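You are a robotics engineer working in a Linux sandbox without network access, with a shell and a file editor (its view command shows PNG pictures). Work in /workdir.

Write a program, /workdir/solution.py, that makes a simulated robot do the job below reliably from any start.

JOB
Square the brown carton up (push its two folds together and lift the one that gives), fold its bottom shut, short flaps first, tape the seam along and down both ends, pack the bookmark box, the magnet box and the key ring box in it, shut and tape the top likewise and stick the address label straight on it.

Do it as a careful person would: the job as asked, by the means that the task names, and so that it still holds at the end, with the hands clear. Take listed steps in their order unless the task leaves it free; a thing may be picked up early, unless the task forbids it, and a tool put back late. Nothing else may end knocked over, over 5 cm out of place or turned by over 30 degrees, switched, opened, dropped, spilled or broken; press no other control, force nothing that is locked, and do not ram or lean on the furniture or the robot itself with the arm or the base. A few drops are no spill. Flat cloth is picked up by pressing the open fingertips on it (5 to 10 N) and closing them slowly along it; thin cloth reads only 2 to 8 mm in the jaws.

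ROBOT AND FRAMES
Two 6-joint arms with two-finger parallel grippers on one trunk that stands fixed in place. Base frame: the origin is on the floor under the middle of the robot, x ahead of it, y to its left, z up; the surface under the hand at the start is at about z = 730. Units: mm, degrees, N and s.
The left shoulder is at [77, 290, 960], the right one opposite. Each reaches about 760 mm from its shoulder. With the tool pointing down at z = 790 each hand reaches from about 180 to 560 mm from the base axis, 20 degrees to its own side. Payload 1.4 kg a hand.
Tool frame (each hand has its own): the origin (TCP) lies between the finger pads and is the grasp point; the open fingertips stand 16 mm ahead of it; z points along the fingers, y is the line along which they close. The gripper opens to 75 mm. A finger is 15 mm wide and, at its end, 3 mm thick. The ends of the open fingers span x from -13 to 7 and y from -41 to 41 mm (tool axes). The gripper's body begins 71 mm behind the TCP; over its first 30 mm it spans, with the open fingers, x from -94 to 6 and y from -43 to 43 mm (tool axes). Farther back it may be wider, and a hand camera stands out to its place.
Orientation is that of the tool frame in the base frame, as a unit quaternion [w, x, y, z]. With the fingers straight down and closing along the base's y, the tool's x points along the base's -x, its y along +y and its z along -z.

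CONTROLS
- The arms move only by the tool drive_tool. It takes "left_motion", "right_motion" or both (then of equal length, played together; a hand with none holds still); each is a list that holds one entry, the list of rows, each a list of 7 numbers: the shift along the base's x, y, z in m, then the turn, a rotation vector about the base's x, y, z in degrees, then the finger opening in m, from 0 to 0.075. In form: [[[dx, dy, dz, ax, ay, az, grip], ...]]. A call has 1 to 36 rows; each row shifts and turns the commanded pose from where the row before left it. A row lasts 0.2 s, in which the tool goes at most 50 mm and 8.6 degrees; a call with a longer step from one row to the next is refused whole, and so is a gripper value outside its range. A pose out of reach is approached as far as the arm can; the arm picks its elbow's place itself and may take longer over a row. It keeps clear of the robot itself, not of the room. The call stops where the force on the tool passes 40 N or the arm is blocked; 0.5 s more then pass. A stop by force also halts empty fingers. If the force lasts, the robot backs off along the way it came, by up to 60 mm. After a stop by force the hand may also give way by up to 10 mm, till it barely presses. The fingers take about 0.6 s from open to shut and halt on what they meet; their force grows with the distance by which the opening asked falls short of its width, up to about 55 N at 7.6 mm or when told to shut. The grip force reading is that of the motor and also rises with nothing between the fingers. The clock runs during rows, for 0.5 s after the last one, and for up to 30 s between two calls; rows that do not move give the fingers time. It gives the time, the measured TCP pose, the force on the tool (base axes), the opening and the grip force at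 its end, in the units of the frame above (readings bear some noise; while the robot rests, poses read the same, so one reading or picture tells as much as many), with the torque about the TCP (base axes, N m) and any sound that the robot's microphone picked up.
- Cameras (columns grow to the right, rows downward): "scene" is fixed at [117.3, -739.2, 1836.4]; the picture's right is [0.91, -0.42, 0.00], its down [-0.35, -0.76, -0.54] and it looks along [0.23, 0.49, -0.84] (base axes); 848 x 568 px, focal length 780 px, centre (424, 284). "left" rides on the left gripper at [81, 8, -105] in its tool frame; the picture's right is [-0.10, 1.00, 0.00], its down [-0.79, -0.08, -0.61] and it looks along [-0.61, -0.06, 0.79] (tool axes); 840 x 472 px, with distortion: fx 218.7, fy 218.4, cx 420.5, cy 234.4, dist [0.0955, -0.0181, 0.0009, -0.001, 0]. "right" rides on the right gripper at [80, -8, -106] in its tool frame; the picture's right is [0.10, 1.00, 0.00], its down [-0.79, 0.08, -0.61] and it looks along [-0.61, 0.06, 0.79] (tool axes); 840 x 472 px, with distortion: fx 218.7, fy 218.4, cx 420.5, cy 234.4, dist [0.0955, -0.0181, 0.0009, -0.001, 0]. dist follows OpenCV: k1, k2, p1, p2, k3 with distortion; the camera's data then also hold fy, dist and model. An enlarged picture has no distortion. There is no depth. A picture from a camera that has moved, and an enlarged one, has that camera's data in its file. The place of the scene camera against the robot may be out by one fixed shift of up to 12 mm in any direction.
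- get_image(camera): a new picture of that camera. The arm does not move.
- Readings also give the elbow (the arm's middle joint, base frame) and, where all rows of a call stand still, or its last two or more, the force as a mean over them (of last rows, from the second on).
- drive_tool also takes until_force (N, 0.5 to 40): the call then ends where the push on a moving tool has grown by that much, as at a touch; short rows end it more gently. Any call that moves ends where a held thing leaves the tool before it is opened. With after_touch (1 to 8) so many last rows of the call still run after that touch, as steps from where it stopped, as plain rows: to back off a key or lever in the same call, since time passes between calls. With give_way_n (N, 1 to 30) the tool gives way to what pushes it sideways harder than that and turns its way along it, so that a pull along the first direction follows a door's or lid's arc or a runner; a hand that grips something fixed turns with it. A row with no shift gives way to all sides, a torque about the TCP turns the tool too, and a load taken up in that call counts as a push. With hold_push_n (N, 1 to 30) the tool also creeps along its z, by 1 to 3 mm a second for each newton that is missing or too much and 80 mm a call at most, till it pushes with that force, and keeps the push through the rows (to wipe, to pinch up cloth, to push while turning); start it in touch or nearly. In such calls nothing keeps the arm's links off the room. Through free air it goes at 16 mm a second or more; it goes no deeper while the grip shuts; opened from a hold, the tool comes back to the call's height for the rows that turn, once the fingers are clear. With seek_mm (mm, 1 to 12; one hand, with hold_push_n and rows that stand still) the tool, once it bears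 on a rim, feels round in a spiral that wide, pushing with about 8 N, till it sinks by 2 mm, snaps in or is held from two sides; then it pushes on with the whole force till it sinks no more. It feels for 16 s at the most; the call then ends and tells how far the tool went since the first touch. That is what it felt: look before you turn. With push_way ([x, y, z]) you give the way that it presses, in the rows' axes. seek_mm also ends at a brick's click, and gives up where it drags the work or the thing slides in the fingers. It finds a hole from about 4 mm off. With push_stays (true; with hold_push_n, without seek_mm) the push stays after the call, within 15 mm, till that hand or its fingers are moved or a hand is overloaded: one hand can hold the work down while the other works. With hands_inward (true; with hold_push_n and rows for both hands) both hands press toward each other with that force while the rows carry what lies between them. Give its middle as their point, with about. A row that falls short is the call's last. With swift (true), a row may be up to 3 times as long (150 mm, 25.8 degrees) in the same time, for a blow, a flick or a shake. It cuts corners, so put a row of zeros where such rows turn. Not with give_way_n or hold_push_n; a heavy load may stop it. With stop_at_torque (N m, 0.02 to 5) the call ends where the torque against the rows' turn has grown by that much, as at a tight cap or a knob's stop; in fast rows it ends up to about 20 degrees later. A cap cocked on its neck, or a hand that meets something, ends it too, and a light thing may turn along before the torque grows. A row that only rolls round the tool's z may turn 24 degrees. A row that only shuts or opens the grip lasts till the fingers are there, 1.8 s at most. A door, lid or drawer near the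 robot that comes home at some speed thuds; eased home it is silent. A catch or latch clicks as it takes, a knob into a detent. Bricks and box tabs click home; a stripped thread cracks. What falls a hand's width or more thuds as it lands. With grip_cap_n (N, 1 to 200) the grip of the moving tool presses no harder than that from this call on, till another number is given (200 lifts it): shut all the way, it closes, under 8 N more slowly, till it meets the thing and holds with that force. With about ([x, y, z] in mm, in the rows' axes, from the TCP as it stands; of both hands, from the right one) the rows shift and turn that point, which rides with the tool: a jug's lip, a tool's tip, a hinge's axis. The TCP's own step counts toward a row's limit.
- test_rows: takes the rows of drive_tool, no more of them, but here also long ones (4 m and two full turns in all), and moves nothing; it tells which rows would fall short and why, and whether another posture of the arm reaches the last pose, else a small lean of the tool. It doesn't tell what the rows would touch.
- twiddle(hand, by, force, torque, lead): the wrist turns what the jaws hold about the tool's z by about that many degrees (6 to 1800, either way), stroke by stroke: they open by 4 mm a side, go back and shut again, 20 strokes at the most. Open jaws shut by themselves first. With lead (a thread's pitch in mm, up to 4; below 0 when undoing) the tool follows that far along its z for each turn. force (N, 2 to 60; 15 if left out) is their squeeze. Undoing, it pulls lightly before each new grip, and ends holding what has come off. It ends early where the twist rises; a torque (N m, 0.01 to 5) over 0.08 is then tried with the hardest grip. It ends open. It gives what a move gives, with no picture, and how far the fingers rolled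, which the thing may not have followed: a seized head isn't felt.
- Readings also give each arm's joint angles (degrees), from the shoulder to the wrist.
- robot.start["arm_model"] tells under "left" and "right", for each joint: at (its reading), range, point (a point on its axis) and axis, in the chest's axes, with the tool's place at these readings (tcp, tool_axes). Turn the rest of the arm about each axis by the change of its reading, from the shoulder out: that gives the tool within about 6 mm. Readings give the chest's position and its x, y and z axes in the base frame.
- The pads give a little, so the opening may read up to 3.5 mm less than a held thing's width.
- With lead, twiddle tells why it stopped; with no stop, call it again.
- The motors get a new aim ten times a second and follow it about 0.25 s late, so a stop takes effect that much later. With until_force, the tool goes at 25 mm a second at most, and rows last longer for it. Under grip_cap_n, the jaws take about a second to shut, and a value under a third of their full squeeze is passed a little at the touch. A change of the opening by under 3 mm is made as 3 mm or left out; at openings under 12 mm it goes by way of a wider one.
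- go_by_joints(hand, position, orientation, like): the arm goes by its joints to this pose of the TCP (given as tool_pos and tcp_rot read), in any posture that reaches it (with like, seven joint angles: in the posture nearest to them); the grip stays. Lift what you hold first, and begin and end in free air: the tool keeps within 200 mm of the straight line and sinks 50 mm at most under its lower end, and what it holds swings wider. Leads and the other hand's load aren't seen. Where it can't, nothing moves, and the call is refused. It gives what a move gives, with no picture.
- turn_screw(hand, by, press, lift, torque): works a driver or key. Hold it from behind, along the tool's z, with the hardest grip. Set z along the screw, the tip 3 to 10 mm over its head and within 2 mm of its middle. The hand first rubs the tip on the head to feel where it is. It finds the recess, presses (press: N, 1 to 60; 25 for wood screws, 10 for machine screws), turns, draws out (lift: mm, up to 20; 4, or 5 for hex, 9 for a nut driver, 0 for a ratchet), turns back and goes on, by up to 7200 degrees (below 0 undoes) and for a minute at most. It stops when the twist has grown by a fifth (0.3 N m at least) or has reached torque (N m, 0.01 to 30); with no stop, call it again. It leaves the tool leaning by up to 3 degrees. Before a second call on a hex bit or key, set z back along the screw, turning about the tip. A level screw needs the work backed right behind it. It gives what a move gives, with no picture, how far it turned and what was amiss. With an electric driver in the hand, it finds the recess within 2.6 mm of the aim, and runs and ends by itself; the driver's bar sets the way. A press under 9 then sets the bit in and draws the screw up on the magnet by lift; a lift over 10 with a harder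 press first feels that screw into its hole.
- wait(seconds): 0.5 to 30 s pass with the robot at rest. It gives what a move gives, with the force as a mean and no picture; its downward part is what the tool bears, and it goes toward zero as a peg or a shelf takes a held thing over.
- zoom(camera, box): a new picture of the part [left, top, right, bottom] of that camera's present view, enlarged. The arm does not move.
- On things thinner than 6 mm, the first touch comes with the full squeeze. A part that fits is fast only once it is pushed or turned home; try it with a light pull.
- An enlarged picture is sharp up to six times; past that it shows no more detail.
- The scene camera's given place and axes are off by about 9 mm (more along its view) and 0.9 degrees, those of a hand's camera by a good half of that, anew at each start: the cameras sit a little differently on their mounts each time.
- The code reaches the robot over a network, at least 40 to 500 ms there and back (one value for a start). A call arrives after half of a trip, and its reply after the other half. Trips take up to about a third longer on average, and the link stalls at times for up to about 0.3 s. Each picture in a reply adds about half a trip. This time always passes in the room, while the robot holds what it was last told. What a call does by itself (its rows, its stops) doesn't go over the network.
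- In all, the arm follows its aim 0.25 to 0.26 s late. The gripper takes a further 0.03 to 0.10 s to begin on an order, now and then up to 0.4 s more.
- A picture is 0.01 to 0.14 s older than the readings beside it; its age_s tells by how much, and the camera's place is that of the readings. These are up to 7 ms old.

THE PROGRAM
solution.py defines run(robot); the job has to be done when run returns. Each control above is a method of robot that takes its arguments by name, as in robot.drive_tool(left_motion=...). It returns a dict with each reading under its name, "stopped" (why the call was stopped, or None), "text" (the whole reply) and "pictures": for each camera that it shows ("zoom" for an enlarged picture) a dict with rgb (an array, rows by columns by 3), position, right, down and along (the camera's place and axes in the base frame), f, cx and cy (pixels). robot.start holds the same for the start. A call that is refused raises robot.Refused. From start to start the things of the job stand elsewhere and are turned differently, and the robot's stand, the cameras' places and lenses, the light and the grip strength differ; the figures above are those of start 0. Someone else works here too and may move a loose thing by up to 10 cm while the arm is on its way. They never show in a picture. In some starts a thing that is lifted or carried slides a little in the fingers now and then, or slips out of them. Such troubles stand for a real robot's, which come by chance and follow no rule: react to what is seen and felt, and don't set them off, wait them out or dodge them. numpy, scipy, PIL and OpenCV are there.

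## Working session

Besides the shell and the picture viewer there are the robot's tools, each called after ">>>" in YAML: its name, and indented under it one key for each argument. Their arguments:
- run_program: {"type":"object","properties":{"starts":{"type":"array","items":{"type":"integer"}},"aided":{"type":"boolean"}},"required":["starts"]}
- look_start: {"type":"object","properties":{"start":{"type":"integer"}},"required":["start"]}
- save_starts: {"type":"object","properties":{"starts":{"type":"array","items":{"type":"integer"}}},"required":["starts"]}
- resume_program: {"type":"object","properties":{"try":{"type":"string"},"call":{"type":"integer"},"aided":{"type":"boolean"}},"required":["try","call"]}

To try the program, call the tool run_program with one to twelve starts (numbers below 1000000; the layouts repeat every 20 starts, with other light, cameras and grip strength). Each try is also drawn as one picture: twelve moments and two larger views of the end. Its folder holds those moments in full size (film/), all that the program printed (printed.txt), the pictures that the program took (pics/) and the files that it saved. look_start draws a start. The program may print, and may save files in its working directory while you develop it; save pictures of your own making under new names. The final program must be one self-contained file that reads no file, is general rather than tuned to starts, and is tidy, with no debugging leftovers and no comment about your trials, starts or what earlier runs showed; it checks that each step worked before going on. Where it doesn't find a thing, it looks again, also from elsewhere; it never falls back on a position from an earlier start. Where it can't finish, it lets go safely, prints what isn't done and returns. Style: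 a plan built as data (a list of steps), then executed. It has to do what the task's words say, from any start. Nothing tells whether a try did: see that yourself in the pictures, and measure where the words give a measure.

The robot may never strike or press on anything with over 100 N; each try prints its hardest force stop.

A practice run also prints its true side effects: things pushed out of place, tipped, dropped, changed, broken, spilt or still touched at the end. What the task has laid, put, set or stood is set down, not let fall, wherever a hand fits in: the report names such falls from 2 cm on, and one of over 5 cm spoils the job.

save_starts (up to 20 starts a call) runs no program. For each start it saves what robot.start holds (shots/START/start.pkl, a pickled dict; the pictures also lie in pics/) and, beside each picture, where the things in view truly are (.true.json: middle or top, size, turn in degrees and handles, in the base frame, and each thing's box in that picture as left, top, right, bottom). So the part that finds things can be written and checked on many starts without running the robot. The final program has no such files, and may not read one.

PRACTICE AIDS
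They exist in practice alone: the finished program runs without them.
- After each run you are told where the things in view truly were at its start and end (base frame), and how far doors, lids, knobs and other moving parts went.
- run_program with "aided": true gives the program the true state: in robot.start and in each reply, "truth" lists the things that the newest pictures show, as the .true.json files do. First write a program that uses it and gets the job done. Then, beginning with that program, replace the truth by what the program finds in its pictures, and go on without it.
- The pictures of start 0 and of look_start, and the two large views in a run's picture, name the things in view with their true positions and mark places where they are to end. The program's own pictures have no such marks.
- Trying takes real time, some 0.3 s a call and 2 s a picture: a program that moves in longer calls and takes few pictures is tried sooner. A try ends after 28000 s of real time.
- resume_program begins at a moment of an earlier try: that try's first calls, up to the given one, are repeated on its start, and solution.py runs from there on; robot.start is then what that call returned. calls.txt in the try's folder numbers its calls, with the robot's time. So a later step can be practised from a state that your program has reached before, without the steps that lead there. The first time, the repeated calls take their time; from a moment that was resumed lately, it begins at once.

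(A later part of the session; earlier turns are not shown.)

View /workdir/w/a.png

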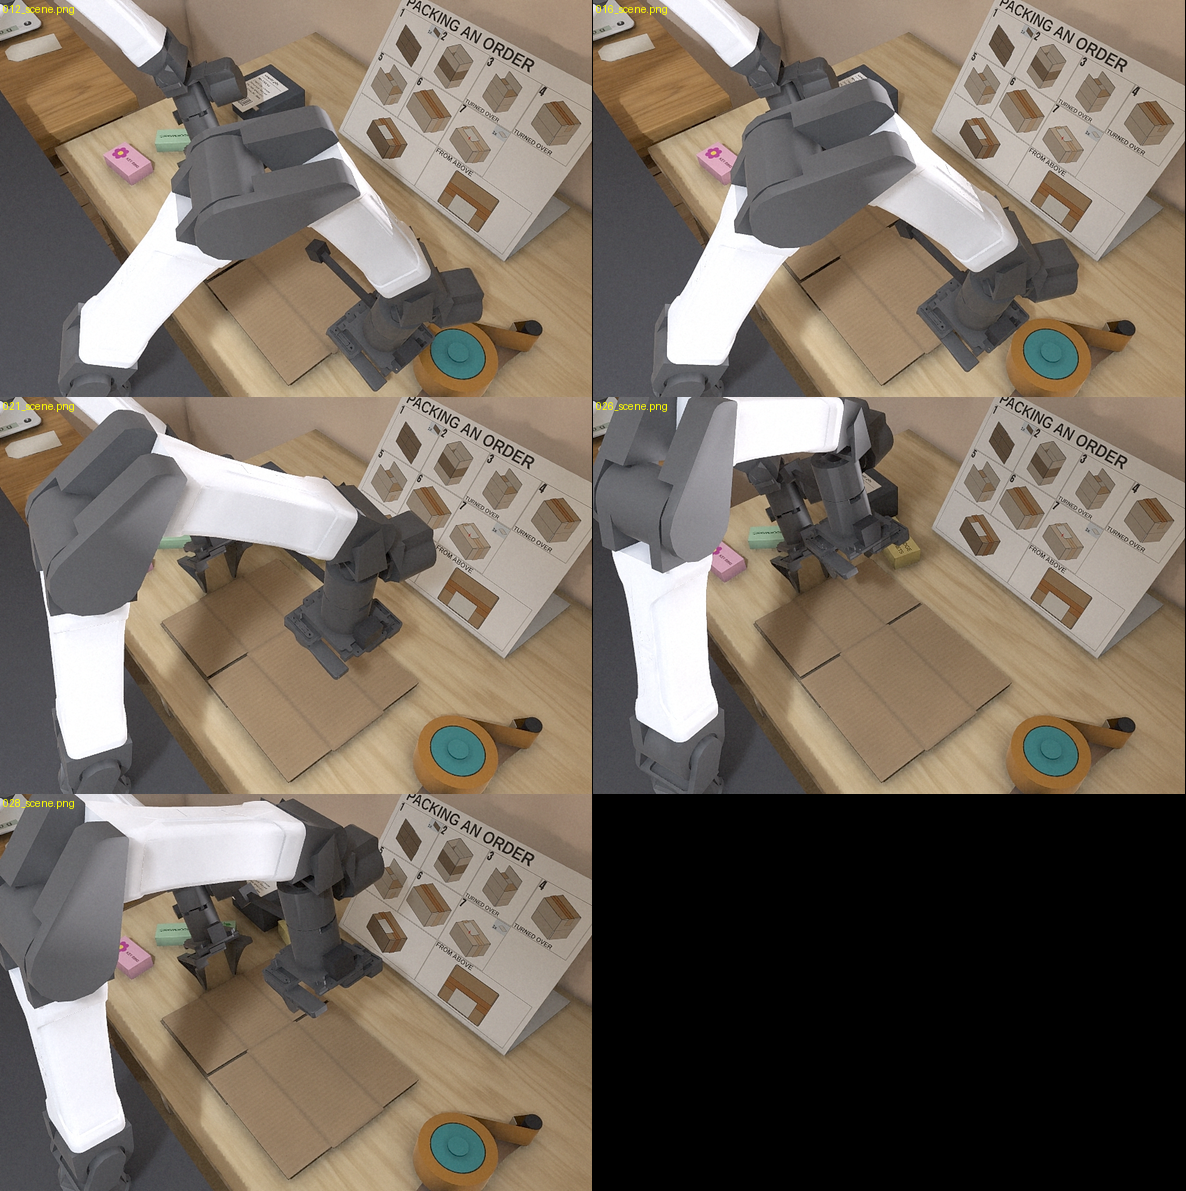

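```bash
cd /workdir/dev; cat > cam.py <<'EOF'
def project(c,P):
    d=np.asarray(P,float)-c['position']; z=d@np.asarray(c['along']); zz=np.maximum(z,1e-3)
    x=(d@np.asarray(c['right']))/zz; y=(d@np.asarray(c['down']))/zz
    if c.get('dist') is not None:
        k1,k2,p1,p2,k3=c['dist']; r2=np.minimum(x*x+y*y,4.5); k=1+k1*r2+k2*r2*r2
        x,y=x*k+2*p1*x*y+p2*(r2+2*x*x),y*k+p1*(r2+2*y*y)+2*p2*x*y
    return np.stack([c['cx']+c['f']*x,c['cy']+c.get('fy',c['f'])*y],-1),z
def ortho(c,z=730,x0=800,y0=400,W=1200,Hh=750,res=1.):
    u,v=np.meshgrid(np.arange(int(W/res)),np.arange(int(Hh/res)))
    P=np.stack([x0-v*res,y0-u*res,np.full(u.shape,float(z))],-1)
    uv,d=project(c,P); uv[d<10]=-100
    return cv2.remap(c['rgb'],uv[...,0].astype('f4'),uv[...,1].astype('f4'),cv2.INTER_LINEAR)
EOF
python3 - <<'EOF'
from kin import *
import cv2,pickle
exec(open('cam.py').read())
T=[]
for s in range(20):
    S=pickle.load(open(f'/workdir/shots/{s}/start.pkl','rb'));P=S['pictures']
    a=ortho(P['scene'],res=2.8); b=ortho(P['right'],res=2.8)
    m=(a.max(-1)==0); a[m]=b[m]
    a=(255*(a/255.)**.75).astype('u1')
    for x in range(100,800,100): cv2.line(a,(0,int((800-x)/2.8)),(430,int((800-x)/2.8)),(0,0,255) if x==400 else (120,120,255),1)
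    for y in range(-700,400,100): cv2.line(a,(int((400-y)/2.8),0),(int((400-y)/2.8),300),(0,0,255) if y==0 else (120,120,255),1)
    cv2.putText(a,str(s),(5,25),0,.8,(255,255,0),2); T.append(a)
cv2.imwrite('/workdir/w/a.png',np.vstack([np.hstack(T[i:i+4]) for i in range(0,20,4)])[...,::-1])
EOF
```

```text
(no output)
```

View /workdir/w/a.png

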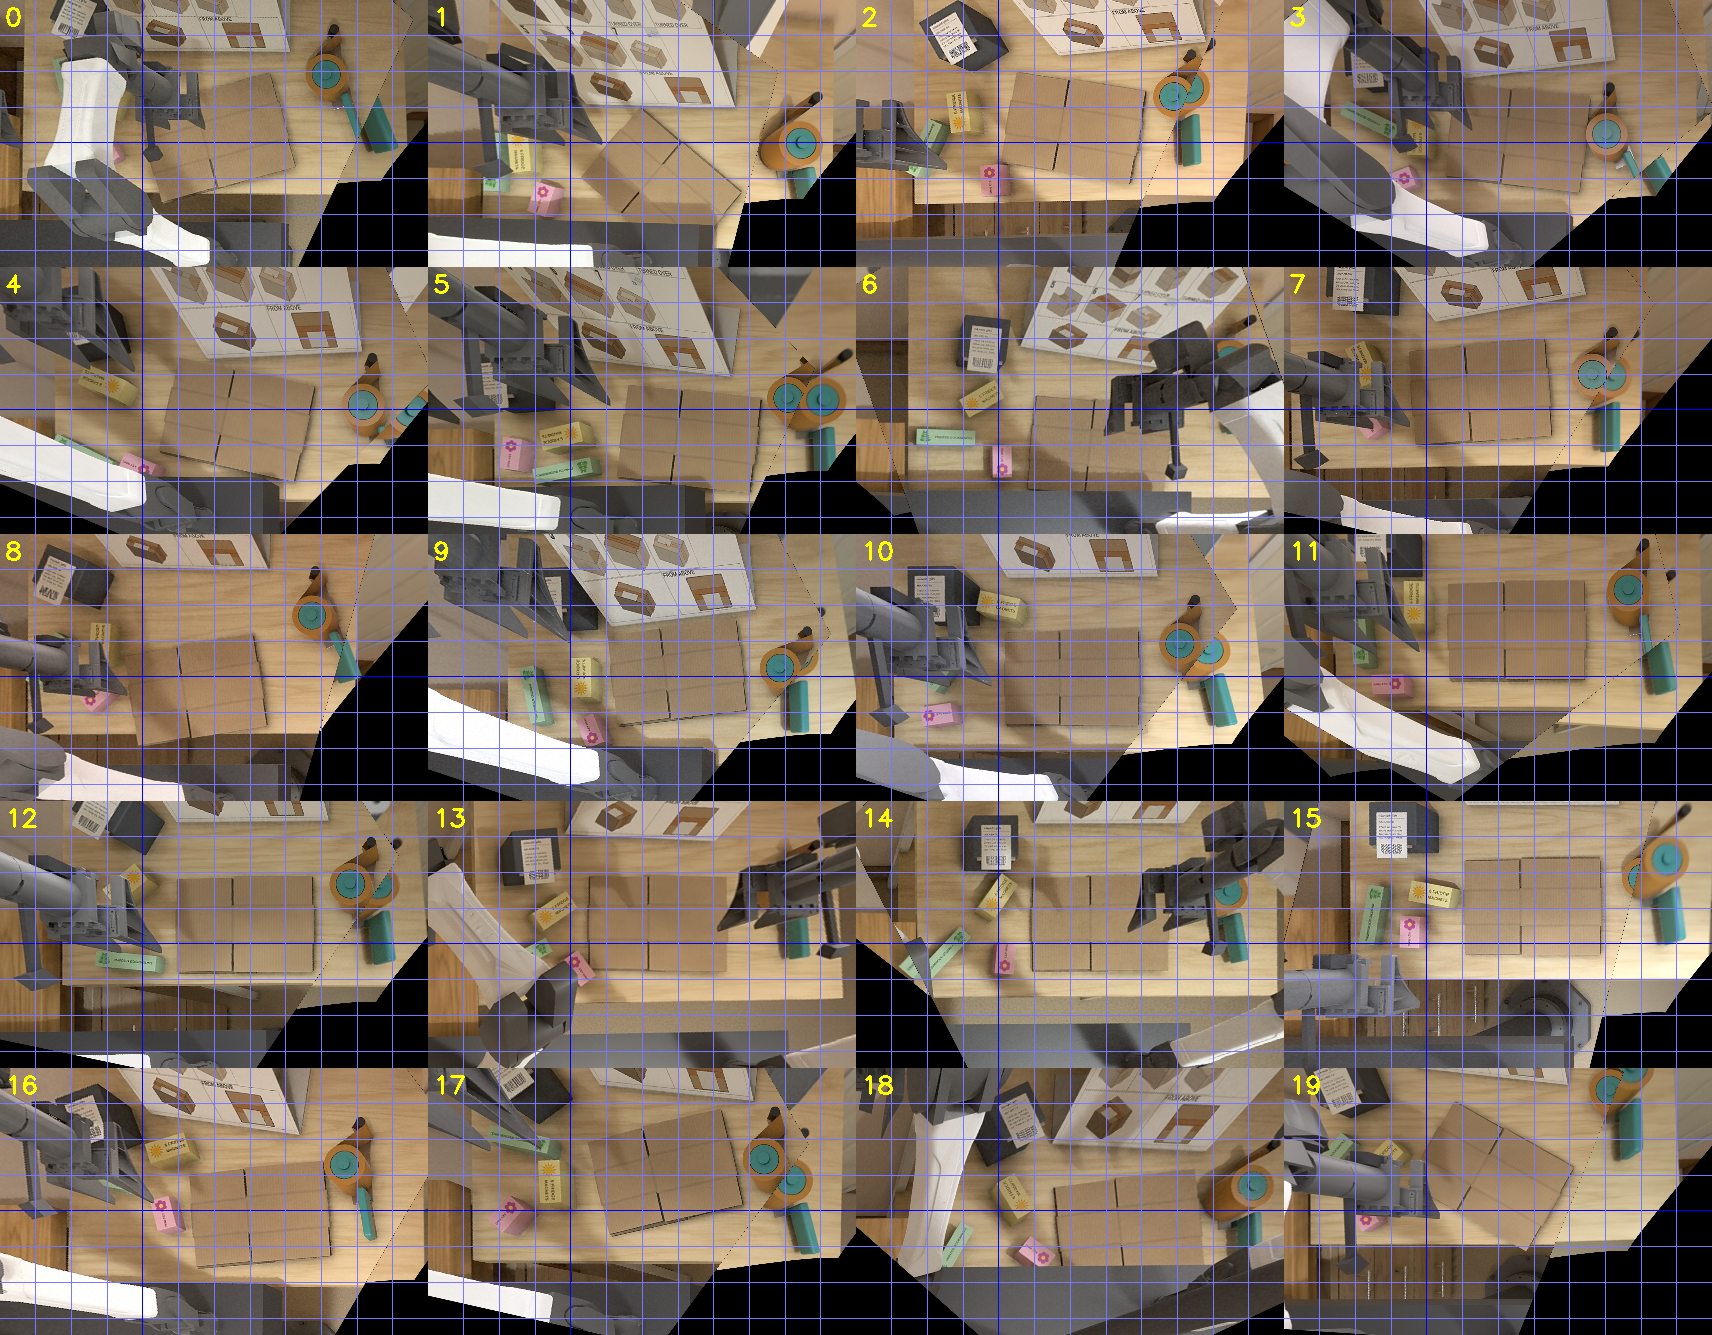

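```bash
cd /workdir/dev; cat >> lib.py <<'EOF'
import builtins
_log=open('log.txt','w')
def print(*a,**k): builtins.print(*a,**k,file=_log,flush=True)
EOF
cat > L <<'EOF'
#!/bin/bash
d=$(ls -td /workdir/runs/* | head -1); cat $(find $d -name log.txt) | sed 's/the force on the tool changed by as much.*/F/; s/\.0,/,/g; s/\.0]/]/g' | cut -c1-${1:-220}
EOF
chmod +x L
cat > t3.py <<'EOF'
def run(robot):
    b=Bot(robot); b.look('left');b.look('right')
    RL=tool(-90,30); RR=Rx(15)@tool(0)
    tip=V(3,0,16)
    A=V(400,-10,730); C=V(400,-390,730)
    pl=A+[0,22,0]-RL@tip; pr=C+[0,-15,0]-RR@tip
    b.go(dict(left=(pl+[0,0,150],RL,60),right=(pr+[0,0,150],RR,0)),dict(left=(pl+[0,0,15],),right=(pr+[0,0,15],)),tag='over')
    for h in H:
        b.go({h:(b.cmd[h][0]+[0,0,-30],)},v=4,until_force=4,tag='touch')
        b.go({h:(b.cmd[h][0]+[0,0,1.5],)})
    b.go(dict(left=(b.cmd['left'][0]+[0,-18,0],)),v=4,tag='left in')
    b.go(dict(right=(b.cmd['right'][0]+[0,40,0],)),v=2,until_force=6,tag='right in')
    p0=b.cmd['right'][0]
    for th in (5,10,15,25,40,60,80,95,110):
        t=np.radians(th); 
        b.go(dict(right=(p0+[0,160*(1-np.cos(t))+3,160*np.sin(t)],Rx(15-min(25,max(0,th-50)*.5))@tool(0))),v=6,tag=f'th{th}')
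        if th in (15,60,110): b.look()
    b.go(dict(right=(b.cmd['right'][0]+[0,-120,30],)),v=10,tag='release')
    b.look()
    b.wait(3); b.show('w'); b.wait(10); b.show('w')
EOF
./mk t3.py
```

```text
(no output)
```

>>> run_program:
  starts: [10]
  aided: true

```text
start 10: the program ran to its end; ended at 57 s after 25 calls; force stops 0; side effects: none; picture: runs/006_start10/film.png
truly, at the start (base frame, mm): brown carton middle [400.0, -120.0, 732.0], turned -90.0 degrees; bookmark box middle [436.0, 136.0, 742.0], turned 145.0 degrees; brown carton inside top [355.0, -120.0, 813.0], turned -90.0 degrees; magnet box middle [589.0, -16.0, 746.0], turned -102.0 degrees; key ring box middle [295.0, 158.0, 744.0], turned -82.0 degrees; address label middle [575.0, 120.0, 805.0], turned -90.0 degrees; brown carton left bottom flap middle [313.0, -90.0, 738.0], turned to 0.0 degrees (shut 90.0, open 0.0); brown carton front bottom flap middle [309.0, -120.0, 732.0], turned to 0.0 degrees (shut 90.0, open 0.0); brown carton back bottom flap middle [309.0, -280.0, 741.0], turned to 0.0 degrees (shut 90.0, open 0.0); brown carton left wall middle [400.0, -90.0, 738.0], turned to 2.0 degrees (shut 90.0, open 0.0); chipboard gift tag middle [290.0, 640.0, 761.0], turned -7.0 degrees; brown carton right bottom flap middle [313.0, -310.0, 735.0], turned to -0.0 degrees (shut 90.0, open 0.0); brown carton back wall middle [400.0, -280.0, 741.0], turned to 178.0 degrees (shut 90.0, open 0.0); brown carton right wall middle [400.0, -310.0, 735.0], turned to 2.0 degrees (shut 90.0, open 0.0); chipboard gift tag middle [120.0, 640.0, 761.0], turned 6.0 degrees; brown carton left top flap middle [487.0, -90.0, 738.0], turned to 0.0 degrees (shut 90.0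, open 0.0)
truly, at the end (base frame, mm): brown carton middle [400.0, -95.0, 732.0], turned -90.0 degrees; bookmark box middle [436.0, 136.0, 742.0], turned 145.0 degrees; brown carton inside top [356.0, -95.0, 813.0], turned -90.0 degrees; magnet box middle [589.0, -16.0, 746.0], turned -102.0 degrees; key ring box middle [295.0, 158.0, 744.0], turned -82.0 degrees; address label middle [575.0, 120.0, 805.0], turned -90.0 degrees; brown carton left wall middle [400.0, -65.0, 738.0], turned to 2.0 degrees (shut 90.0, open 0.0); brown carton left top flap middle [488.0, -65.0, 738.0], turned to 0.4 degrees (shut 90.0, open 0.0); brown carton left bottom flap middle [313.0, -65.0, 738.0], turned to 0.4 degrees (shut 90.0, open 0.0); brown carton front top flap middle [492.0, -95.0, 732.0], turned to 0.0 degrees (shut 90.0, open 0.0); brown carton front bottom flap middle [309.0, -95.0, 732.0], turned to 0.0 degrees (shut 90.0, open 0.0); brown carton back wall middle [401.0, -255.0, 741.0], turned to 178.0 degrees (shut 90.0, open 0.0); brown carton right wall middle [401.0, -285.0, 735.0], turned to 2.0 degrees (shut 90.0, open 0.0); brown carton back top flap middle [492.0, -255.0, 741.0], turned to 0.4 degrees (shut 90.0, open 0.0); brown carton back bottom flap middle [310.0, -255.0, 741.0], turned to 0.2 degrees (shut 90.0, open 0.0); brown carton right top flap middle [488.0, -285.0, 735.0], turned to -0.0 degrees (shut 90.0, open 0.0)
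truly, parts that move: brown carton left bottom flap turns from 90 (shut) to 0 (open) degrees: 0 at the start, 0 to 0.4 on the way, 0.4 at the end; brown carton front bottom flap turns from 90 (shut) to 0 (open) degrees: 0 at the start, 0 to 0 on the way, 0 at the end; brown carton back bottom flap turns from 90 (shut) to 0 (open) degrees: 0 at the start, 0 to 0.2 on the way, 0.2 at the end; brown carton left wall turns from 90 (shut) to 0 (open) degrees: 2 at the start, 2 to 2.1 on the way, 2 at the end; brown carton right bottom flap turns from 90 (shut) to 0 (open) degrees: -0 at the start, -0 to 0.1 on the way, 0.1 at the end; brown carton back wall turns from 90 (shut) to 0 (open) degrees: 178 at the start, 178 to 178 on the way, 178 at the end; brown carton right wall turns from 90 (shut) to 0 (open) degrees: 2 at the start, 2 to 2 on the way, 2 at the end; brown carton left top flap turns from 90 (shut) to 0 (open) degrees: 0 at the start, 0 to 0.4 on the way, 0.4 at the end
```

```bash
cd /workdir; dev/mont.py - pics 2 0.6 2:; dev/L
```

```text
/workdir/runs/006_start10 4 (1016, 680)
#3 over t=6 L[400.7  18.7 763.6] F[-0.2  0.7  0.7] g60 R[ 403.4 -410.2  763.4] F[-1.   0.7  0.7] g0 in[355, -120, 813] y-90 w2 b:0,-0,0,0 t:0,-0,?,0
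  >> touch 4 stopped in row 6 (left hand): F
#4 touch t=8 L[399.5  18.  748.2] F[0.5 1.1 2.8] g60 in[355, -120, 813] y-90 w2 b:0,-0,0,0 t:0,-0,?,0
  >> touch 6 stopped in row 7 (right hand): F
#6 touch t=11 R[ 403.5 -410.6  747.2] F[ 1.4 -1.7  3.9] g0 in[355, -120, 813] y-90 w2 b:0,-0,0,0 t:0,-0,?,0
#8 left in t=13 L[399.7  -1.2 749.6] F[-0.5  1.5  1.1] g60 in[355, -120, 813] y-90 w2 b:0,-0,0,0 t:0,-0,0,0
  >> right in 9 stopped in row 19 (right hand): F
#9 right in t=18 R[ 402.6 -386.4  747.2] F[-1.6 -0.1  0.4] g0 in[355, -117, 813] y-90 w2 b:0,-0,0,0 t:0,-0,0,0
#10 th5 t=19 R[ 402.4 -385.7  758.6] F[-0.2 -1.  -1.3] g0 in[355, -115, 816] y-90 w2 b:0,-0,0,0 t:0,-0,0,0
#11 th10 t=20 R[ 402.6 -384.3  771.9] F[-0.9 -0.4 -1. ] g0 in[355, -112, 820] y-90 w2 b:0,-0,0,0 t:0,-0,0,0
#12 th15 t=21 R[ 402.9 -382.6  785.7] F[ 0.2 -2.8 -0.2] g0 in[356, -109, 824] y-90 w2 b:0,-0,0,0 t:0,-0,0,0
#14 th25 t=23 R[ 403.5 -378.3  810.9] F[-0.2 -3.9 -0.3] g0 in[356, -102, 830] y-90 w2 b:0,-0,0,0 t:0,-0,0,0
#15 th40 t=25 R[ 407.2 -366.   845.1] F[-0.5 -9.3  0.8] g0 in[358, -90, 839] y-89 w2 b:0,-0,0,0 t:0,-0,0,0
#16 th60 t=28 R[ 409.5 -343.   883.5] F[  1.8 -16.2   5.6] g0 in[359, -70, 848] y-89 w2 b:0,-0,0,0 t:0,-0,0,0
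#18 th80 t=31 R[ 408.  -314.8  917.8] F[  0.6 -22.   11.1] g0 in[358, -47, 854] y-89 w2 b:0,-0,0,0 t:0,-0,0,0
  >> th95 19 stops so far: 1 | stopped in row 7 (right hand): the arm was blocked (hand on something outside); the commanded pose is now the measured one
#19 th95 t=33 R[ 402.6 -306.4  944.3] F[-1.7 -0.9 -0.6] g0 in[356, -95, 814] y-90 w2 b:0,0,-0,0 t:0,-0,-0,0
  >> th110 20 stops so far: 1
#20 th110 t=39 R[ 402.7 -161.2  891.7] F[-2.2 -0.6  0.8] g0 in[356, -95, 813] y-90 w2 b:0,0,0,0 t:0,-0,0,0
  >> release 22 stops so far: 1
#22 release t=42 R[ 403.7 -279.3  919.7] F[2.1 0.2 0.3] g0 in[356, -95, 813] y-90 w2 b:0,0,0,0 t:0,-0,0,0
#24 w t=46 L[401.2  26.6 750.4] F[0.5 1.1 1.1] g60 R[ 403.7 -279.3  919.7] F[ 1.4  1.3 -0.4] g0 in[356, -95, 813] y-90 w2 b:0,0,0,0 t:0,-0,0,0
#25 w t=56 L[401.2  26.6 750.4] F[ 1.  -0.2  0.9] g60 R[ 403.7 -279.3  919.7] F[0.1 0.1 0.3] g0 in[356, -95, 813] y-90 w2 b:0,0,0,0 t:0,-0,0,0
```

View /workdir/w/a.png

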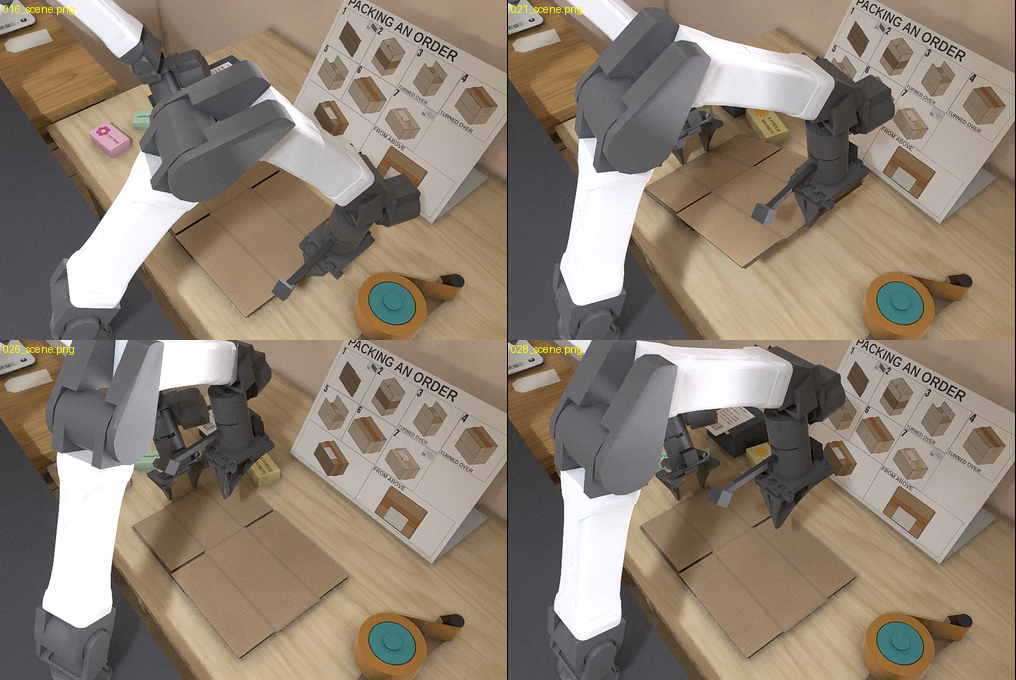

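```bash
cd /workdir/dev; cat > t4.py <<'EOF'
def run(robot):
    b=Bot(robot); b.look('left');b.look('right')
    tip=V(3,0,16)
    first=True
    for tl,tr,hl,hr in [(10,10,1,1),(22,22,1,1),(45,45,0.5,4),(0,22,1,1)]:
        c=np.array(b.truth['brown carton']['centre']); print('CFG',tl,tr,hl,hr,c)
        R={'left':Rx(-tl)@tool(0),'right':Rx(tr)@tool(0)}
        P={'left':V(c[0],c[1]+110+12,730),'right':V(c[0],c[1]-270-12,730)}
        if tr>30: P['right'][1]+=4
        P={h:P[h]-R[h]@tip for h in H}
        if first: b.go({h:(P[h]+[0,0,150],R[h],0) for h in H}); first=False
        b.go({h:(P[h]+[0,0,15],R[h],0) for h in H})
        z={}
        for h in H:
            b.go({h:(b.cmd[h][0]+[0,0,-30],)},v=4,until_force=4)
            z[h]=b.pose(h)[0][2]+(hl if h=='left' else hr)+0.5
            b.go({h:(b.cmd[h][0]+[0,0,1.5],)})
        print(z)
        def step(d,dz=0):
            st={}
            for h,sg in (('left',-1),('right',1)):
                p,Rm=b.pose(h); pc,Rc=b.cmd[h]
                st[h]=(pc+[0,sg*d,.7*(z[h]+(dz if h=='right' else 0)-p[2])],rv(.8*rotvec(R[h]@Rm.T))@Rc)
            b.go(st,v=4,tag='s'); 
        for d in (14,8,8,8,8,8,8):
            step(d)
            if b.truth['left wall']['now']>4: break
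        print([rotvec(R[h]@b.pose(h)[1].T) for h in H],b.truth['left wall']['now'])
        for dz in (8,20): step(0,dz); print(b.truth['left wall']['now'])
        if b.truth['left wall']['now']>4: break
        step(0,0)
        b.go({h:(b.pose(h)[0]+[0,sg*10,0],R[h]) for h,sg in (('left',1),('right',-1))},v=8)
        b.go({h:(b.cmd[h][0]+[0,0,30],) for h in H})
    b.look()
EOF
./mk t4.py
```

```text
(no output)
```

>>> run_program:
  starts: [10]
  aided: true

```text
start 10: the program ran to its end; ended at 92 s after 72 calls; force stops 0; side effects: none; picture: runs/007_start10/film.png
truly, at the start (base frame, mm): brown carton middle [400.0, -120.0, 732.0], turned -90.0 degrees; bookmark box middle [436.0, 136.0, 742.0], turned 145.0 degrees; brown carton inside top [355.0, -120.0, 813.0], turned -90.0 degrees; magnet box middle [589.0, -16.0, 746.0], turned -102.0 degrees; key ring box middle [295.0, 158.0, 744.0], turned -82.0 degrees; address label middle [575.0, 120.0, 805.0], turned -90.0 degrees; brown carton left bottom flap middle [313.0, -90.0, 738.0], turned to 0.0 degrees (shut 90.0, open 0.0); brown carton front bottom flap middle [309.0, -120.0, 732.0], turned to 0.0 degrees (shut 90.0, open 0.0); brown carton back bottom flap middle [309.0, -280.0, 741.0], turned to 0.0 degrees (shut 90.0, open 0.0); brown carton left wall middle [400.0, -90.0, 738.0], turned to 2.0 degrees (shut 90.0, open 0.0); chipboard gift tag middle [290.0, 640.0, 761.0], turned -7.0 degrees; brown carton right bottom flap middle [313.0, -310.0, 735.0], turned to -0.0 degrees (shut 90.0, open 0.0); brown carton back wall middle [400.0, -280.0, 741.0], turned to 178.0 degrees (shut 90.0, open 0.0); brown carton right wall middle [400.0, -310.0, 735.0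], turned to 2.0 degrees (shut 90.0, open 0.0); chipboard gift tag middle [120.0, 640.0, 761.0], turned 6.0 degrees; brown carton left top flap middle [487.0, -90.0, 738.0], turned to 0.0 degrees (shut 90.0, open 0.0)
truly, at the end (base frame, mm): brown carton middle [401.0, -183.0, 732.0], turned -86.0 degrees; bookmark box middle [436.0, 136.0, 742.0], turned 145.0 degrees; brown carton inside top [357.0, -185.0, 813.0], turned -86.0 degrees; magnet box middle [589.0, -16.0, 746.0], turned -102.0 degrees; key ring box middle [295.0, 158.0, 744.0], turned -82.0 degrees; address label middle [575.0, 120.0, 805.0], turned -90.0 degrees; brown carton right wall middle [413.0, -372.0, 735.0], turned to 2.0 degrees (shut 90.0, open 0.0); brown carton back wall middle [411.0, -342.0, 741.0], turned to 178.0 degrees (shut 90.0, open 0.0); brown carton left wall middle [399.0, -152.0, 738.0], turned to 2.0 degrees (shut 90.0, open 0.0); brown carton right bottom flap middle [326.0, -378.0, 735.0], turned to 0.0 degrees (shut 90.0, open 0.0); brown carton back bottom flap middle [320.0, -348.0, 741.0], turned to 0.0 degrees (shut 90.0, open 0.0); brown carton left top flap middle [487.0, -147.0, 738.0], turned to 0.0 degrees (shut 90.0, open 0.0); brown carton left bottom flap middle [312.0, -158.0, 738.0], turned to 0.0 degrees (shut 90.0, open 0.0); teal tape gun middle [435.0, -541.0, 759.0], turned 9.0 degrees; brown carton back top flap middle [502.0, -336.0, 741.0], turned to 0.0 degrees (shut 90.0, open 0.0); brown carton front top flap middle [492.0, -177.0, 732.0], turned to 0.0 degrees (shut 90.0, open 0.0)
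truly, parts that move: brown carton left bottom flap turns from 90 (shut) to 0 (open) degrees: 0 at the start, 0 to 0 on the way, 0 at the end; brown carton front bottom flap turns from 90 (shut) to 0 (open) degrees: 0 at the start, 0 to 0 on the way, 0 at the end; brown carton back bottom flap turns from 90 (shut) to 0 (open) degrees: 0 at the start, 0 to 0 on the way, 0 at the end; brown carton left wall turns from 90 (shut) to 0 (open) degrees: 2 at the start, 2 to 2.1 on the way, 2 at the end; brown carton right bottom flap turns from 90 (shut) to 0 (open) degrees: -0 at the start, -0 to -0 on the way, 0 at the end; brown carton back wall turns from 90 (shut) to 0 (open) degrees: 178 at the start, 178 to 178 on the way, 178 at the end; brown carton right wall turns from 90 (shut) to 0 (open) degrees: 2 at the start, 2 to 2.1 on the way, 2 at the end; brown carton left top flap turns from 90 (shut) to 0 (open) degrees: 0 at the start, 0 to 0 on the way, 0 at the end
```

```bash
cd /workdir; dev/L 150 | grep -v '>>'
```

```text
CFG 10 10 1 1 [ 400. -120.  732.]
{'left': np.float64(749.0), 'right': np.float64(747.6)}
#9 s t=14 L[403.2  -9.6 749.7] F[-1.3  0.4  0.4] g0 R[ 402.5 -392.1  747.2] F[ 0.7  0.3 -1. ] g0 in[355, -120, 813] y-90 w2 b:0,-0,0,0 t:0,-0,0,0
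#10 s t=15 L[402.6 -12.2 749.8] F[-0.1  4.3  4.6] g0 R[ 402.3 -388.4  746.9] F[ 1.7 -3.1  1.3] g0 in[356, -120, 813] y-90 w2 b:0,-0,0,0 t:0,-0,0,0
#11 s t=16 L[401.2 -12.5 748.1] F[-1.9  6.4  2.1] g0 R[ 403.6 -386.3  746.9] F[ 0.7 -6.5 -2. ] g0 in[356, -120, 814] y-90 w2 b:0,-0,0,0 t:0,-0,0,0
#12 s t=18 L[400.6 -13.1 747.7] F[0.6 8.8 6.8] g0 R[ 405.4 -385.5  747.4] F[-2.2 -7.5  0.5] g0 in[356, -120, 814] y-89 w2 b:0,-0,0,0 t:0,-0,0,0
#13 s t=19 L[400.  -13.9 747.7] F[2.8 8.7 8.7] g0 R[ 406.7 -384.9  746.3] F[-1.3 -9.1 -0.4] g0 in[357, -120, 813] y-89 w2 b:0,-0,0,0 t:0,-0,0,0
#14 s t=20 L[399.8 -14.7 747.4] F[ 2.3 12.   9.8] g0 R[ 407.5 -383.9  746.4] F[ -1.4 -12.5   2.5] g0 in[357, -120, 813] y-89 w2 b:0,-0,0,0 t:0,-0,0,0
#15 s t=22 L[399.3 -15.3 747.5] F[ 3.4 12.8 11.9] g0 R[ 408.6 -383.   746.2] F[ -1.8 -15.2   2.5] g0 in[357, -120, 813] y-89 w2 b:0,-0,0,0 t:0,-0,0,0
[array([-2.3, -0.2,  0.1]), array([ 2.4,  0.2, -1. ])] 2.0
#16 s t=23 L[399.4 -15.  747. ] F[ 4.  14.1 13.8] g0 R[ 409.3 -383.5  749. ] F[ -0.3 -12.8  -1. ] g0 in[357, -120, 814] y-89 w2 b:0,-0,0,0 t:0,-0,0,0
2.1
#17 s t=24 L[399.5 -14.6 747.2] F[ 4.2 13.5 12. ] g0 R[ 409.6 -382.9  760.5] F[ -0.8 -13.4   0.3] g0 in[357, -117, 817] y-88 w2 b:0,-0,0,0 t:0,-0,0,0
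2.1
#18 s t=25 L[399.7 -14.5 747.3] F[ 0.4 14.   7.7] g0 R[ 409.7 -383.3  754.7] F[  0.2 -13.    1. ] g0 in[357, -119, 816] y-88 w2 b:0,-0,0,0 t:0,-0,0,0
CFG 22 22 1 1 [ 402. -119.  732.]
{'left': np.float64(747.7), 'right': np.float64(750.2)}
#26 s t=36 L[405.9  -7.1 748.9] F[-0.5  0.3  0.1] g0 R[ 403.3 -393.8  749. ] F[ 0.1  1.  -0.2] g0 in[357, -120, 814] y-88 w2 b:0,-0,0,0 t:0,-0,-0,0
#27 s t=37 L[405.2 -10.4 748.2] F[-2.1  2.7  2.8] g0 R[ 404.1 -390.1  749. ] F[ 1.2 -4.   1.4] g0 in[357, -122, 813] y-88 w2 b:0,-0,0,0 t:0,-0,0,0
#28 s t=39 L[404.5 -11.7 748.1] F[-0.9  6.6  7.4] g0 R[ 405.9 -389.3  748.8] F[-0.8 -5.1  1.9] g0 in[358, -123, 813] y-88 w2 b:0,-0,0,0 t:0,-0,0,0
#29 s t=40 L[403.8 -12.8 747.6] F[ 3.9  9.7 15.1] g0 R[ 406.4 -388.5  748.7] F[-2.  -7.5  2.2] g0 in[358, -123, 813] y-88 w2 b:0,-0,0,0 t:0,-0,0,0
#30 s t=41 L[403.  -14.2 747.1] F[ 0.7 16.6 17.3] g0 R[ 406.5 -387.6  748.4] F[ -0.8 -11.8   6.9] g0 in[358, -123, 813] y-88 w2 b:0,-0,0,0 t:0,-0,0,0
#31 s t=42 L[402.5 -14.9 746.7] F[ 2.5 17.6 21.1] g0 R[ 406.8 -386.5  748.1] F[ -2.3 -14.7   8.1] g0 in[358, -123, 813] y-88 w2 b:0,-0,0,0 t:0,-0,0,0
#32 s t=44 L[401.5 -15.6 744.6] F[ 4.8 21.  24. ] g0 R[ 407.  -385.9  747.1] F[ -1.8 -17.3   8.9] g0 in[359, -123, 814] y-88 w2 b:0,-0,0,0 t:0,-0,0,0
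[array([-2.3, -0.2, -0.1]), array([ 2.7,  0.4, -1. ])] 2.0
#33 s t=45 L[401.5 -15.2 744.7] F[ 5.1 22.  24.4] g0 R[ 409.7 -386.7  748.1] F[ -2.  -13.5   0.4] g0 in[360, -124, 814] y-88 w2 b:0,0,0,0 t:0,-0,0,0
2.0
#34 s t=46 L[401.9 -15.  745. ] F[ 3.  22.4 21.5] g0 R[ 412.2 -386.8  760.1] F[  0.1 -13.3  -0.7] g0 in[360, -122, 817] y-87 w2 b:0,0,0,0 t:0,-0,0,0
2.0
#35 s t=47 L[402.2 -15.  745.4] F[ 2.5 21.3 18.1] g0 R[ 412.2 -386.6  755.2] F[ -0.3 -13.6   0.6] g0 in[361, -123, 816] y-87 w2 b:0,0,0,0 t:0,-0,0,0
CFG 45 45 0.5 4 [ 405. -122.  732.]
{'left': np.float64(743.7), 'right': np.float64(771.1)}
#43 s t=58 L[407.2  -3.6 745.1] F[-1.1  0.5 -0.8] g0 R[ 409.2 -390.7  768.9] F[ 1.6 -0.8 -1. ] g0 in[361, -124, 813] y-87 w2 b:0,0,0,0 t:0,-0,0,0
#44 s t=59 L[406.  -11.1 744.2] F[-1.   1.1  0.5] g0 R[ 408.3 -383.9  770.4] F[ 2.1 -1.  -0.7] g0 in[360, -130, 813] y-87 w2 b:0,0,0,0 t:0,-0,0,0
#45 s t=60 L[406.8 -19.7 744.1] F[0.  0.8 1.2] g0 R[ 408.2 -376.4  770.5] F[ 2.4 -2.2 -0.5] g0 in[361, -138, 813] y-88 w2 b:0,0,0,0 t:0,-0,0,0
#46 s t=62 L[406.6 -28.5 744.5] F[-0.9  0.2  1.2] g0 R[ 407.8 -367.6  770.3] F[ 2.  -1.2 -1.2] g0 in[361, -146, 813] y-88 w2 b:0,0,0,0 t:0,-0,0,0
#47 s t=63 L[407.5 -36.7 744.1] F[0.1 1.4 1.7] g0 R[ 408.4 -360.6  771. ] F[ 0.9 -0.7 -0.7] g0 in[361, -154, 813] y-88 w2 b:0,0,0,0 t:0,-0,0,0
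#48 s t=64 L[407.2 -45.9 744.4] F[-1.5  1.2  3. ] g0 R[ 407.9 -352.2  771.9] F[ 1.3 -1.2 -0.7] g0 in[361, -163, 813] y-88 w2 b:0,0,0,0 t:0,-0,0,0
#49 s t=66 L[407.2 -53.9 744.7] F[0.4 1.5 2.1] g0 R[ 408.2 -343.2  770.2] F[ 2.  -1.7 -0.8] g0 in[361, -171, 813] y-88 w2 b:0,0,0,0 t:0,-0,0,0
[array([ 0.3, -0.1,  0. ]), array([-0.1,  0.1,  0. ])] 2.0
#50 s t=67 L[407.1 -53.9 744.5] F[0.1 1.7 3.8] g0 R[ 409.2 -343.4  776.6] F[ 0.3 -0.2 -0.6] g0 in[361, -171, 813] y-88 w2 b:0,0,0,0 t:0,-0,0,0
2.0
#51 s t=68 L[407.1 -53.9 744.5] F[0.4 1.1 2.9] g0 R[ 409. -343.  786.] F[ 0.3  0.5 -1.3] g0 in[361, -171, 813] y-88 w2 b:0,0,0,0 t:0,-0,0,0
2.0
#52 s t=69 L[407.  -54.7 744.4] F[1.9 1.4 4.8] g0 R[ 409.3 -342.9  779.6] F[-1.2  0.1  1. ] g0 in[361, -172, 813] y-88 w2 b:0,0,0,0 t:0,-0,0,0
CFG 0 22 1 1 [ 405. -170.  732.]
{'left': np.float64(750.0), 'right': np.float64(765.4)}
#60 s t=79 L[408.  -62.6 751.6] F[-1.1  1.7  0.9] g0 R[ 406.4 -437.7  765.2] F[ 1.  -1.9 -0.2] g0 in[361, -172, 813] y-88 w2 b:0,0,0,0 t:0,-0,0,0
  !! unreachable s left 3 (2, (None, np.float64(-11.694344588983407))) [406.7 -71.8 749.8]
#61 s t=81 L[405.7 -65.6 750.9] F[ 0.9 -0.2  0.1] g0 R[ 406.3 -429.7  765.2] F[ 2.1 -1.5 -1.3] g0 in[360, -174, 813] y-88 w2 b:0,0,0,0 t:0,-0,0,0
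  !! unreachable s left 3 (2, (None, np.float64(-11.534479559830572))) [405.7 -73.6 750.3]
#62 s t=82 L[404.7 -66.7 750.1] F[0.  0.2 1.2] g0 R[ 405.5 -424.9  765.4] F[ 1.2 -1.3 -0.4] g0 in[359, -176, 813] y-88 w2 b:0,0,0,0 t:0,-0,0,0
  !! unreachable s left 3 (2, (None, np.float64(-11.566365570347841))) [404.7 -74.7 750. ]
#63 s t=83 L[402.4 -71.2 750.1] F[-0.6  0.  -0.1] g0 R[ 405.2 -417.9  765.4] F[ 1.2 -0.6 -1. ] g0 in[358, -181, 813] y-87 w2 b:0,0,0,0 t:0,-0,0,0
  !! unreachable s left 3 (2, (None, np.float64(-11.959715445102026))) [402.4 -79.2 750. ]
#64 s t=84 L[402.  -71.9 749.8] F[-0.1  0.8  1.8] g0 R[ 404.9 -412.8  765. ] F[ 2.1 -1.7 -0.7] g0 in[358, -181, 813] y-87 w2 b:0,0,0,0 t:0,-0,0,0
  !! unreachable s left 3 (2, (None, np.float64(-12.026373218401565))) [402.  -79.9 749.9]
#65 s t=85 L[400.2 -73.3 750. ] F[0.3 0.2 0.8] g0 R[ 404.8 -407.   765.4] F[ 1.8 -0.5 -0.3] g0 in[357, -183, 813] y-87 w2 b:0,0,0,0 t:0,-0,0,0
  !! unreachable s left 2 (1, (None, np.float64(-11.92915914789169))) [400.2 -81.3 750. ]
#66 s t=86 L[398.7 -75.1 749.8] F[0.6 1.  1.2] g0 R[ 405.3 -403.4  764.8] F[ 2.  -1.2 -0.9] g0 in[357, -185, 813] y-86 w2 b:0,0,0,0 t:0,-0,0,0
[array([0. , 0.2, 0. ]), array([ 0.2, -0.2,  0.1])] 2.0
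  !! unreachable s left 2 (1, (None, np.float64(-10.127690098369973))) [398.7 -75.1 749.9]
#67 s t=87 L[398.8 -74.9 749.8] F[-0.3 -0.2  0.5] g0 R[ 406.1 -402.8  770.3] F[-0.2  0.  -0.2] g0 in[357, -185, 813] y-86 w2 b:0,0,0,0 t:0,-0,0,0
2.0
  !! unreachable s left 3 (2, (None, np.float64(-10.220420309497419))) [398.7 -75.1 750.1]
#68 s t=88 L[399.1 -74.7 749.8] F[ 1.  -0.6  0.2] g0 R[ 406.6 -402.7  781.5] F[ 1.6 -1.2 -0.6] g0 in[357, -185, 813] y-86 w2 b:0,0,0,0 t:0,-0,0,0
2.0
  !! unreachable s left 3 (2, (None, np.float64(-10.329671547403507))) [398.7 -75.1 750.2]
#69 s t=89 L[399.1 -74.7 749.8] F[-0.1  0.6  0.3] g0 R[ 406.6 -402.4  773. ] F[-0.2 -0.3  0.8] g0 in[357, -185, 813] y-86 w2 b:0,0,0,0 t:0,-0,0,0
```

```bash
cd /workdir/dev; cat > t4.py <<'EOF'
def run(robot):
    b=Bot(robot); b.look('left');b.look('right')
    tip=V(3,0,16)
    first=True
    for tl,tr,hl,hr in [(28,22,1.5,8),(28,22,1.5,6),(28,-3,1.5,2)]:
        c=np.array(b.truth['brown carton']['centre']); print('CFG',tl,tr,hl,hr,c)
        R={'left':Rx(-tl)@tool(0),'right':Rx(tr)@tool(0)}
        P={'left':V(c[0],c[1]+110+12,730),'right':V(c[0]-3,c[1]-270-12,730)}
        P={h:P[h]-R[h]@tip for h in H}
        if first: b.go({h:(P[h]+[0,0,150],R[h],0) for h in H}); first=False
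        b.go({h:(P[h]+[0,0,15],R[h],0) for h in H})
        z={}
        for h in H:
            b.go({h:(b.cmd[h][0]+[0,0,-30],)},v=4,until_force=4)
            z[h]=b.pose(h)[0][2]+(hl if h=='left' else hr)+0.5
            b.go({h:(b.cmd[h][0]+[0,0,.5+(hl if h=='left' else hr)],)})
        print(z)
        def step(d,dz=0):
            st={}
            for h,sg in (('left',-1),('right',1)):
                p,Rm=b.pose(h); pc,Rc=b.cmd[h]
                e=.7*(z[h]+(dz if h=='right' else 0)-p[2])
                if h=='left' and b.force(h)[2]>3: e=b.force(h)[2]/4
                st[h]=(pc+[.5*(P[h][0]-p[0]),sg*d,e],rv(.9*rotvec(R[h]@Rm.T))@Rc)
            b.go(st,v=4,tag='s' if d in(0,9,14) else None); 
        for d in (14,8,14,15,15,9,15,15,9):
            step(d)
            if b.truth['left wall']['now']>4 or -b.force('right')[1]>30: break
        print([rotvec(R[h]@b.pose(h)[1].T) for h in H],b.truth['left wall']['now'])
        for dz in (8,20): step(0,dz); print(b.truth['left wall']['now'])
        if b.truth['left wall']['now']>4: break
        step(0,0)
        b.go({h:(b.pose(h)[0]+[0,sg*10,0],R[h]) for h,sg in (('left',1),('right',-1))},v=8)
        b.go({h:(b.cmd[h][0]+[0,0,30],) for h in H})
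    b.look()
EOF
./mk t4.py
```

```text
(no output)
```

>>> run_program:
  starts: [10]
  aided: true

```text
start 10: the program ran to its end; ended at 85 s after 61 calls; force stops 3, the hardest at 43 N; side effects: none; picture: runs/008_start10/film.png
truly, at the start (base frame, mm): brown carton middle [400.0, -120.0, 732.0], turned -90.0 degrees; bookmark box middle [436.0, 136.0, 742.0], turned 145.0 degrees; brown carton inside top [355.0, -120.0, 813.0], turned -90.0 degrees; magnet box middle [589.0, -16.0, 746.0], turned -102.0 degrees; key ring box middle [295.0, 158.0, 744.0], turned -82.0 degrees; address label middle [575.0, 120.0, 805.0], turned -90.0 degrees; brown carton left bottom flap middle [313.0, -90.0, 738.0], turned to 0.0 degrees (shut 90.0, open 0.0); brown carton front bottom flap middle [309.0, -120.0, 732.0], turned to 0.0 degrees (shut 90.0, open 0.0); brown carton back bottom flap middle [309.0, -280.0, 741.0], turned to 0.0 degrees (shut 90.0, open 0.0); brown carton left wall middle [400.0, -90.0, 738.0], turned to 2.0 degrees (shut 90.0, open 0.0); chipboard gift tag middle [290.0, 640.0, 761.0], turned -7.0 degrees; brown carton right bottom flap middle [313.0, -310.0, 735.0], turned to -0.0 degrees (shut 90.0, open 0.0); brown carton back wall middle [400.0, -280.0, 741.0], turned to 178.0 degrees (shut 90.0, open 0.0); brown carton right wall middle [400.0, -310.0, 735.0], turned to 2.0 degrees (shut 90.0, open 0.0); chipboard gift tag middle [120.0, 640.0, 761.0], turned 6.0 degrees; brown carton left top flap middle [487.0, -90.0, 738.0], turned to 0.0 degrees (shut 90.0, open 0.0)
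truly, at the end (base frame, mm): brown carton middle [405.0, -132.0, 732.0], turned -91.0 degrees; bookmark box middle [436.0, 136.0, 742.0], turned 145.0 degrees; brown carton inside top [360.0, -130.0, 813.0], turned -91.0 degrees; magnet box middle [589.0, -16.0, 746.0], turned -102.0 degrees; key ring box middle [295.0, 158.0, 744.0], turned -82.0 degrees; address label middle [575.0, 120.0, 805.0], turned -90.0 degrees; brown carton right wall middle [400.0, -322.0, 735.0], turned to 2.0 degrees (shut 90.0, open 0.0); brown carton left wall middle [406.0, -101.0, 738.0], turned to 2.0 degrees (shut 90.0, open 0.0); brown carton back wall middle [401.0, -291.0, 741.0], turned to 178.0 degrees (shut 90.0, open 0.0); brown carton left bottom flap middle [318.0, -99.0, 738.0], turned to 0.1 degrees (shut 90.0, open 0.0); brown carton right bottom flap middle [313.0, -319.0, 735.0], turned to 0.2 degrees (shut 90.0, open 0.0); brown carton right top flap middle [488.0, -324.0, 735.0], turned to 0.1 degrees (shut 90.0, open 0.0); brown carton left top flap middle [493.0, -104.0, 739.0], turned to -0.1 degrees (shut 90.0, open 0.0); teal tape gun middle [434.0, -526.0, 759.0], turned 10.0 degrees; brown carton back bottom flap middle [310.0, -289.0, 741.0], turned to -0.3 degrees (shut 90.0, open 0.0); brown carton back top flap middle [492.0, -294.0, 741.0], turned to 0.1 degrees (shut 90.0, open 0.0)
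truly, parts that move: brown carton left bottom flap turns from 90 (shut) to 0 (open) degrees: 0 at the start, 0 to 0.1 on the way, 0.1 at the end; brown carton front bottom flap turns from 90 (shut) to 0 (open) degrees: 0 at the start, 0 to 0 on the way, 0 at the end; brown carton back bottom flap turns from 90 (shut) to 0 (open) degrees: 0 at the start, -0.4 to 0 on the way, -0.3 at the end; brown carton left wall turns from 90 (shut) to 0 (open) degrees: 2 at the start, 2 to 3.2 on the way, 2 at the end; brown carton right bottom flap turns from 90 (shut) to 0 (open) degrees: -0 at the start, -0 to 0.3 on the way, 0.2 at the end; brown carton back wall turns from 90 (shut) to 0 (open) degrees: 178 at the start, 176.8 to 178 on the way, 178 at the end; brown carton right wall turns from 90 (shut) to 0 (open) degrees: 2 at the start, 2 to 3.2 on the way, 2 at the end; brown carton left top flap turns from 90 (shut) to 0 (open) degrees: 0 at the start, -0.1 to 0 on the way, -0.1 at the end
```

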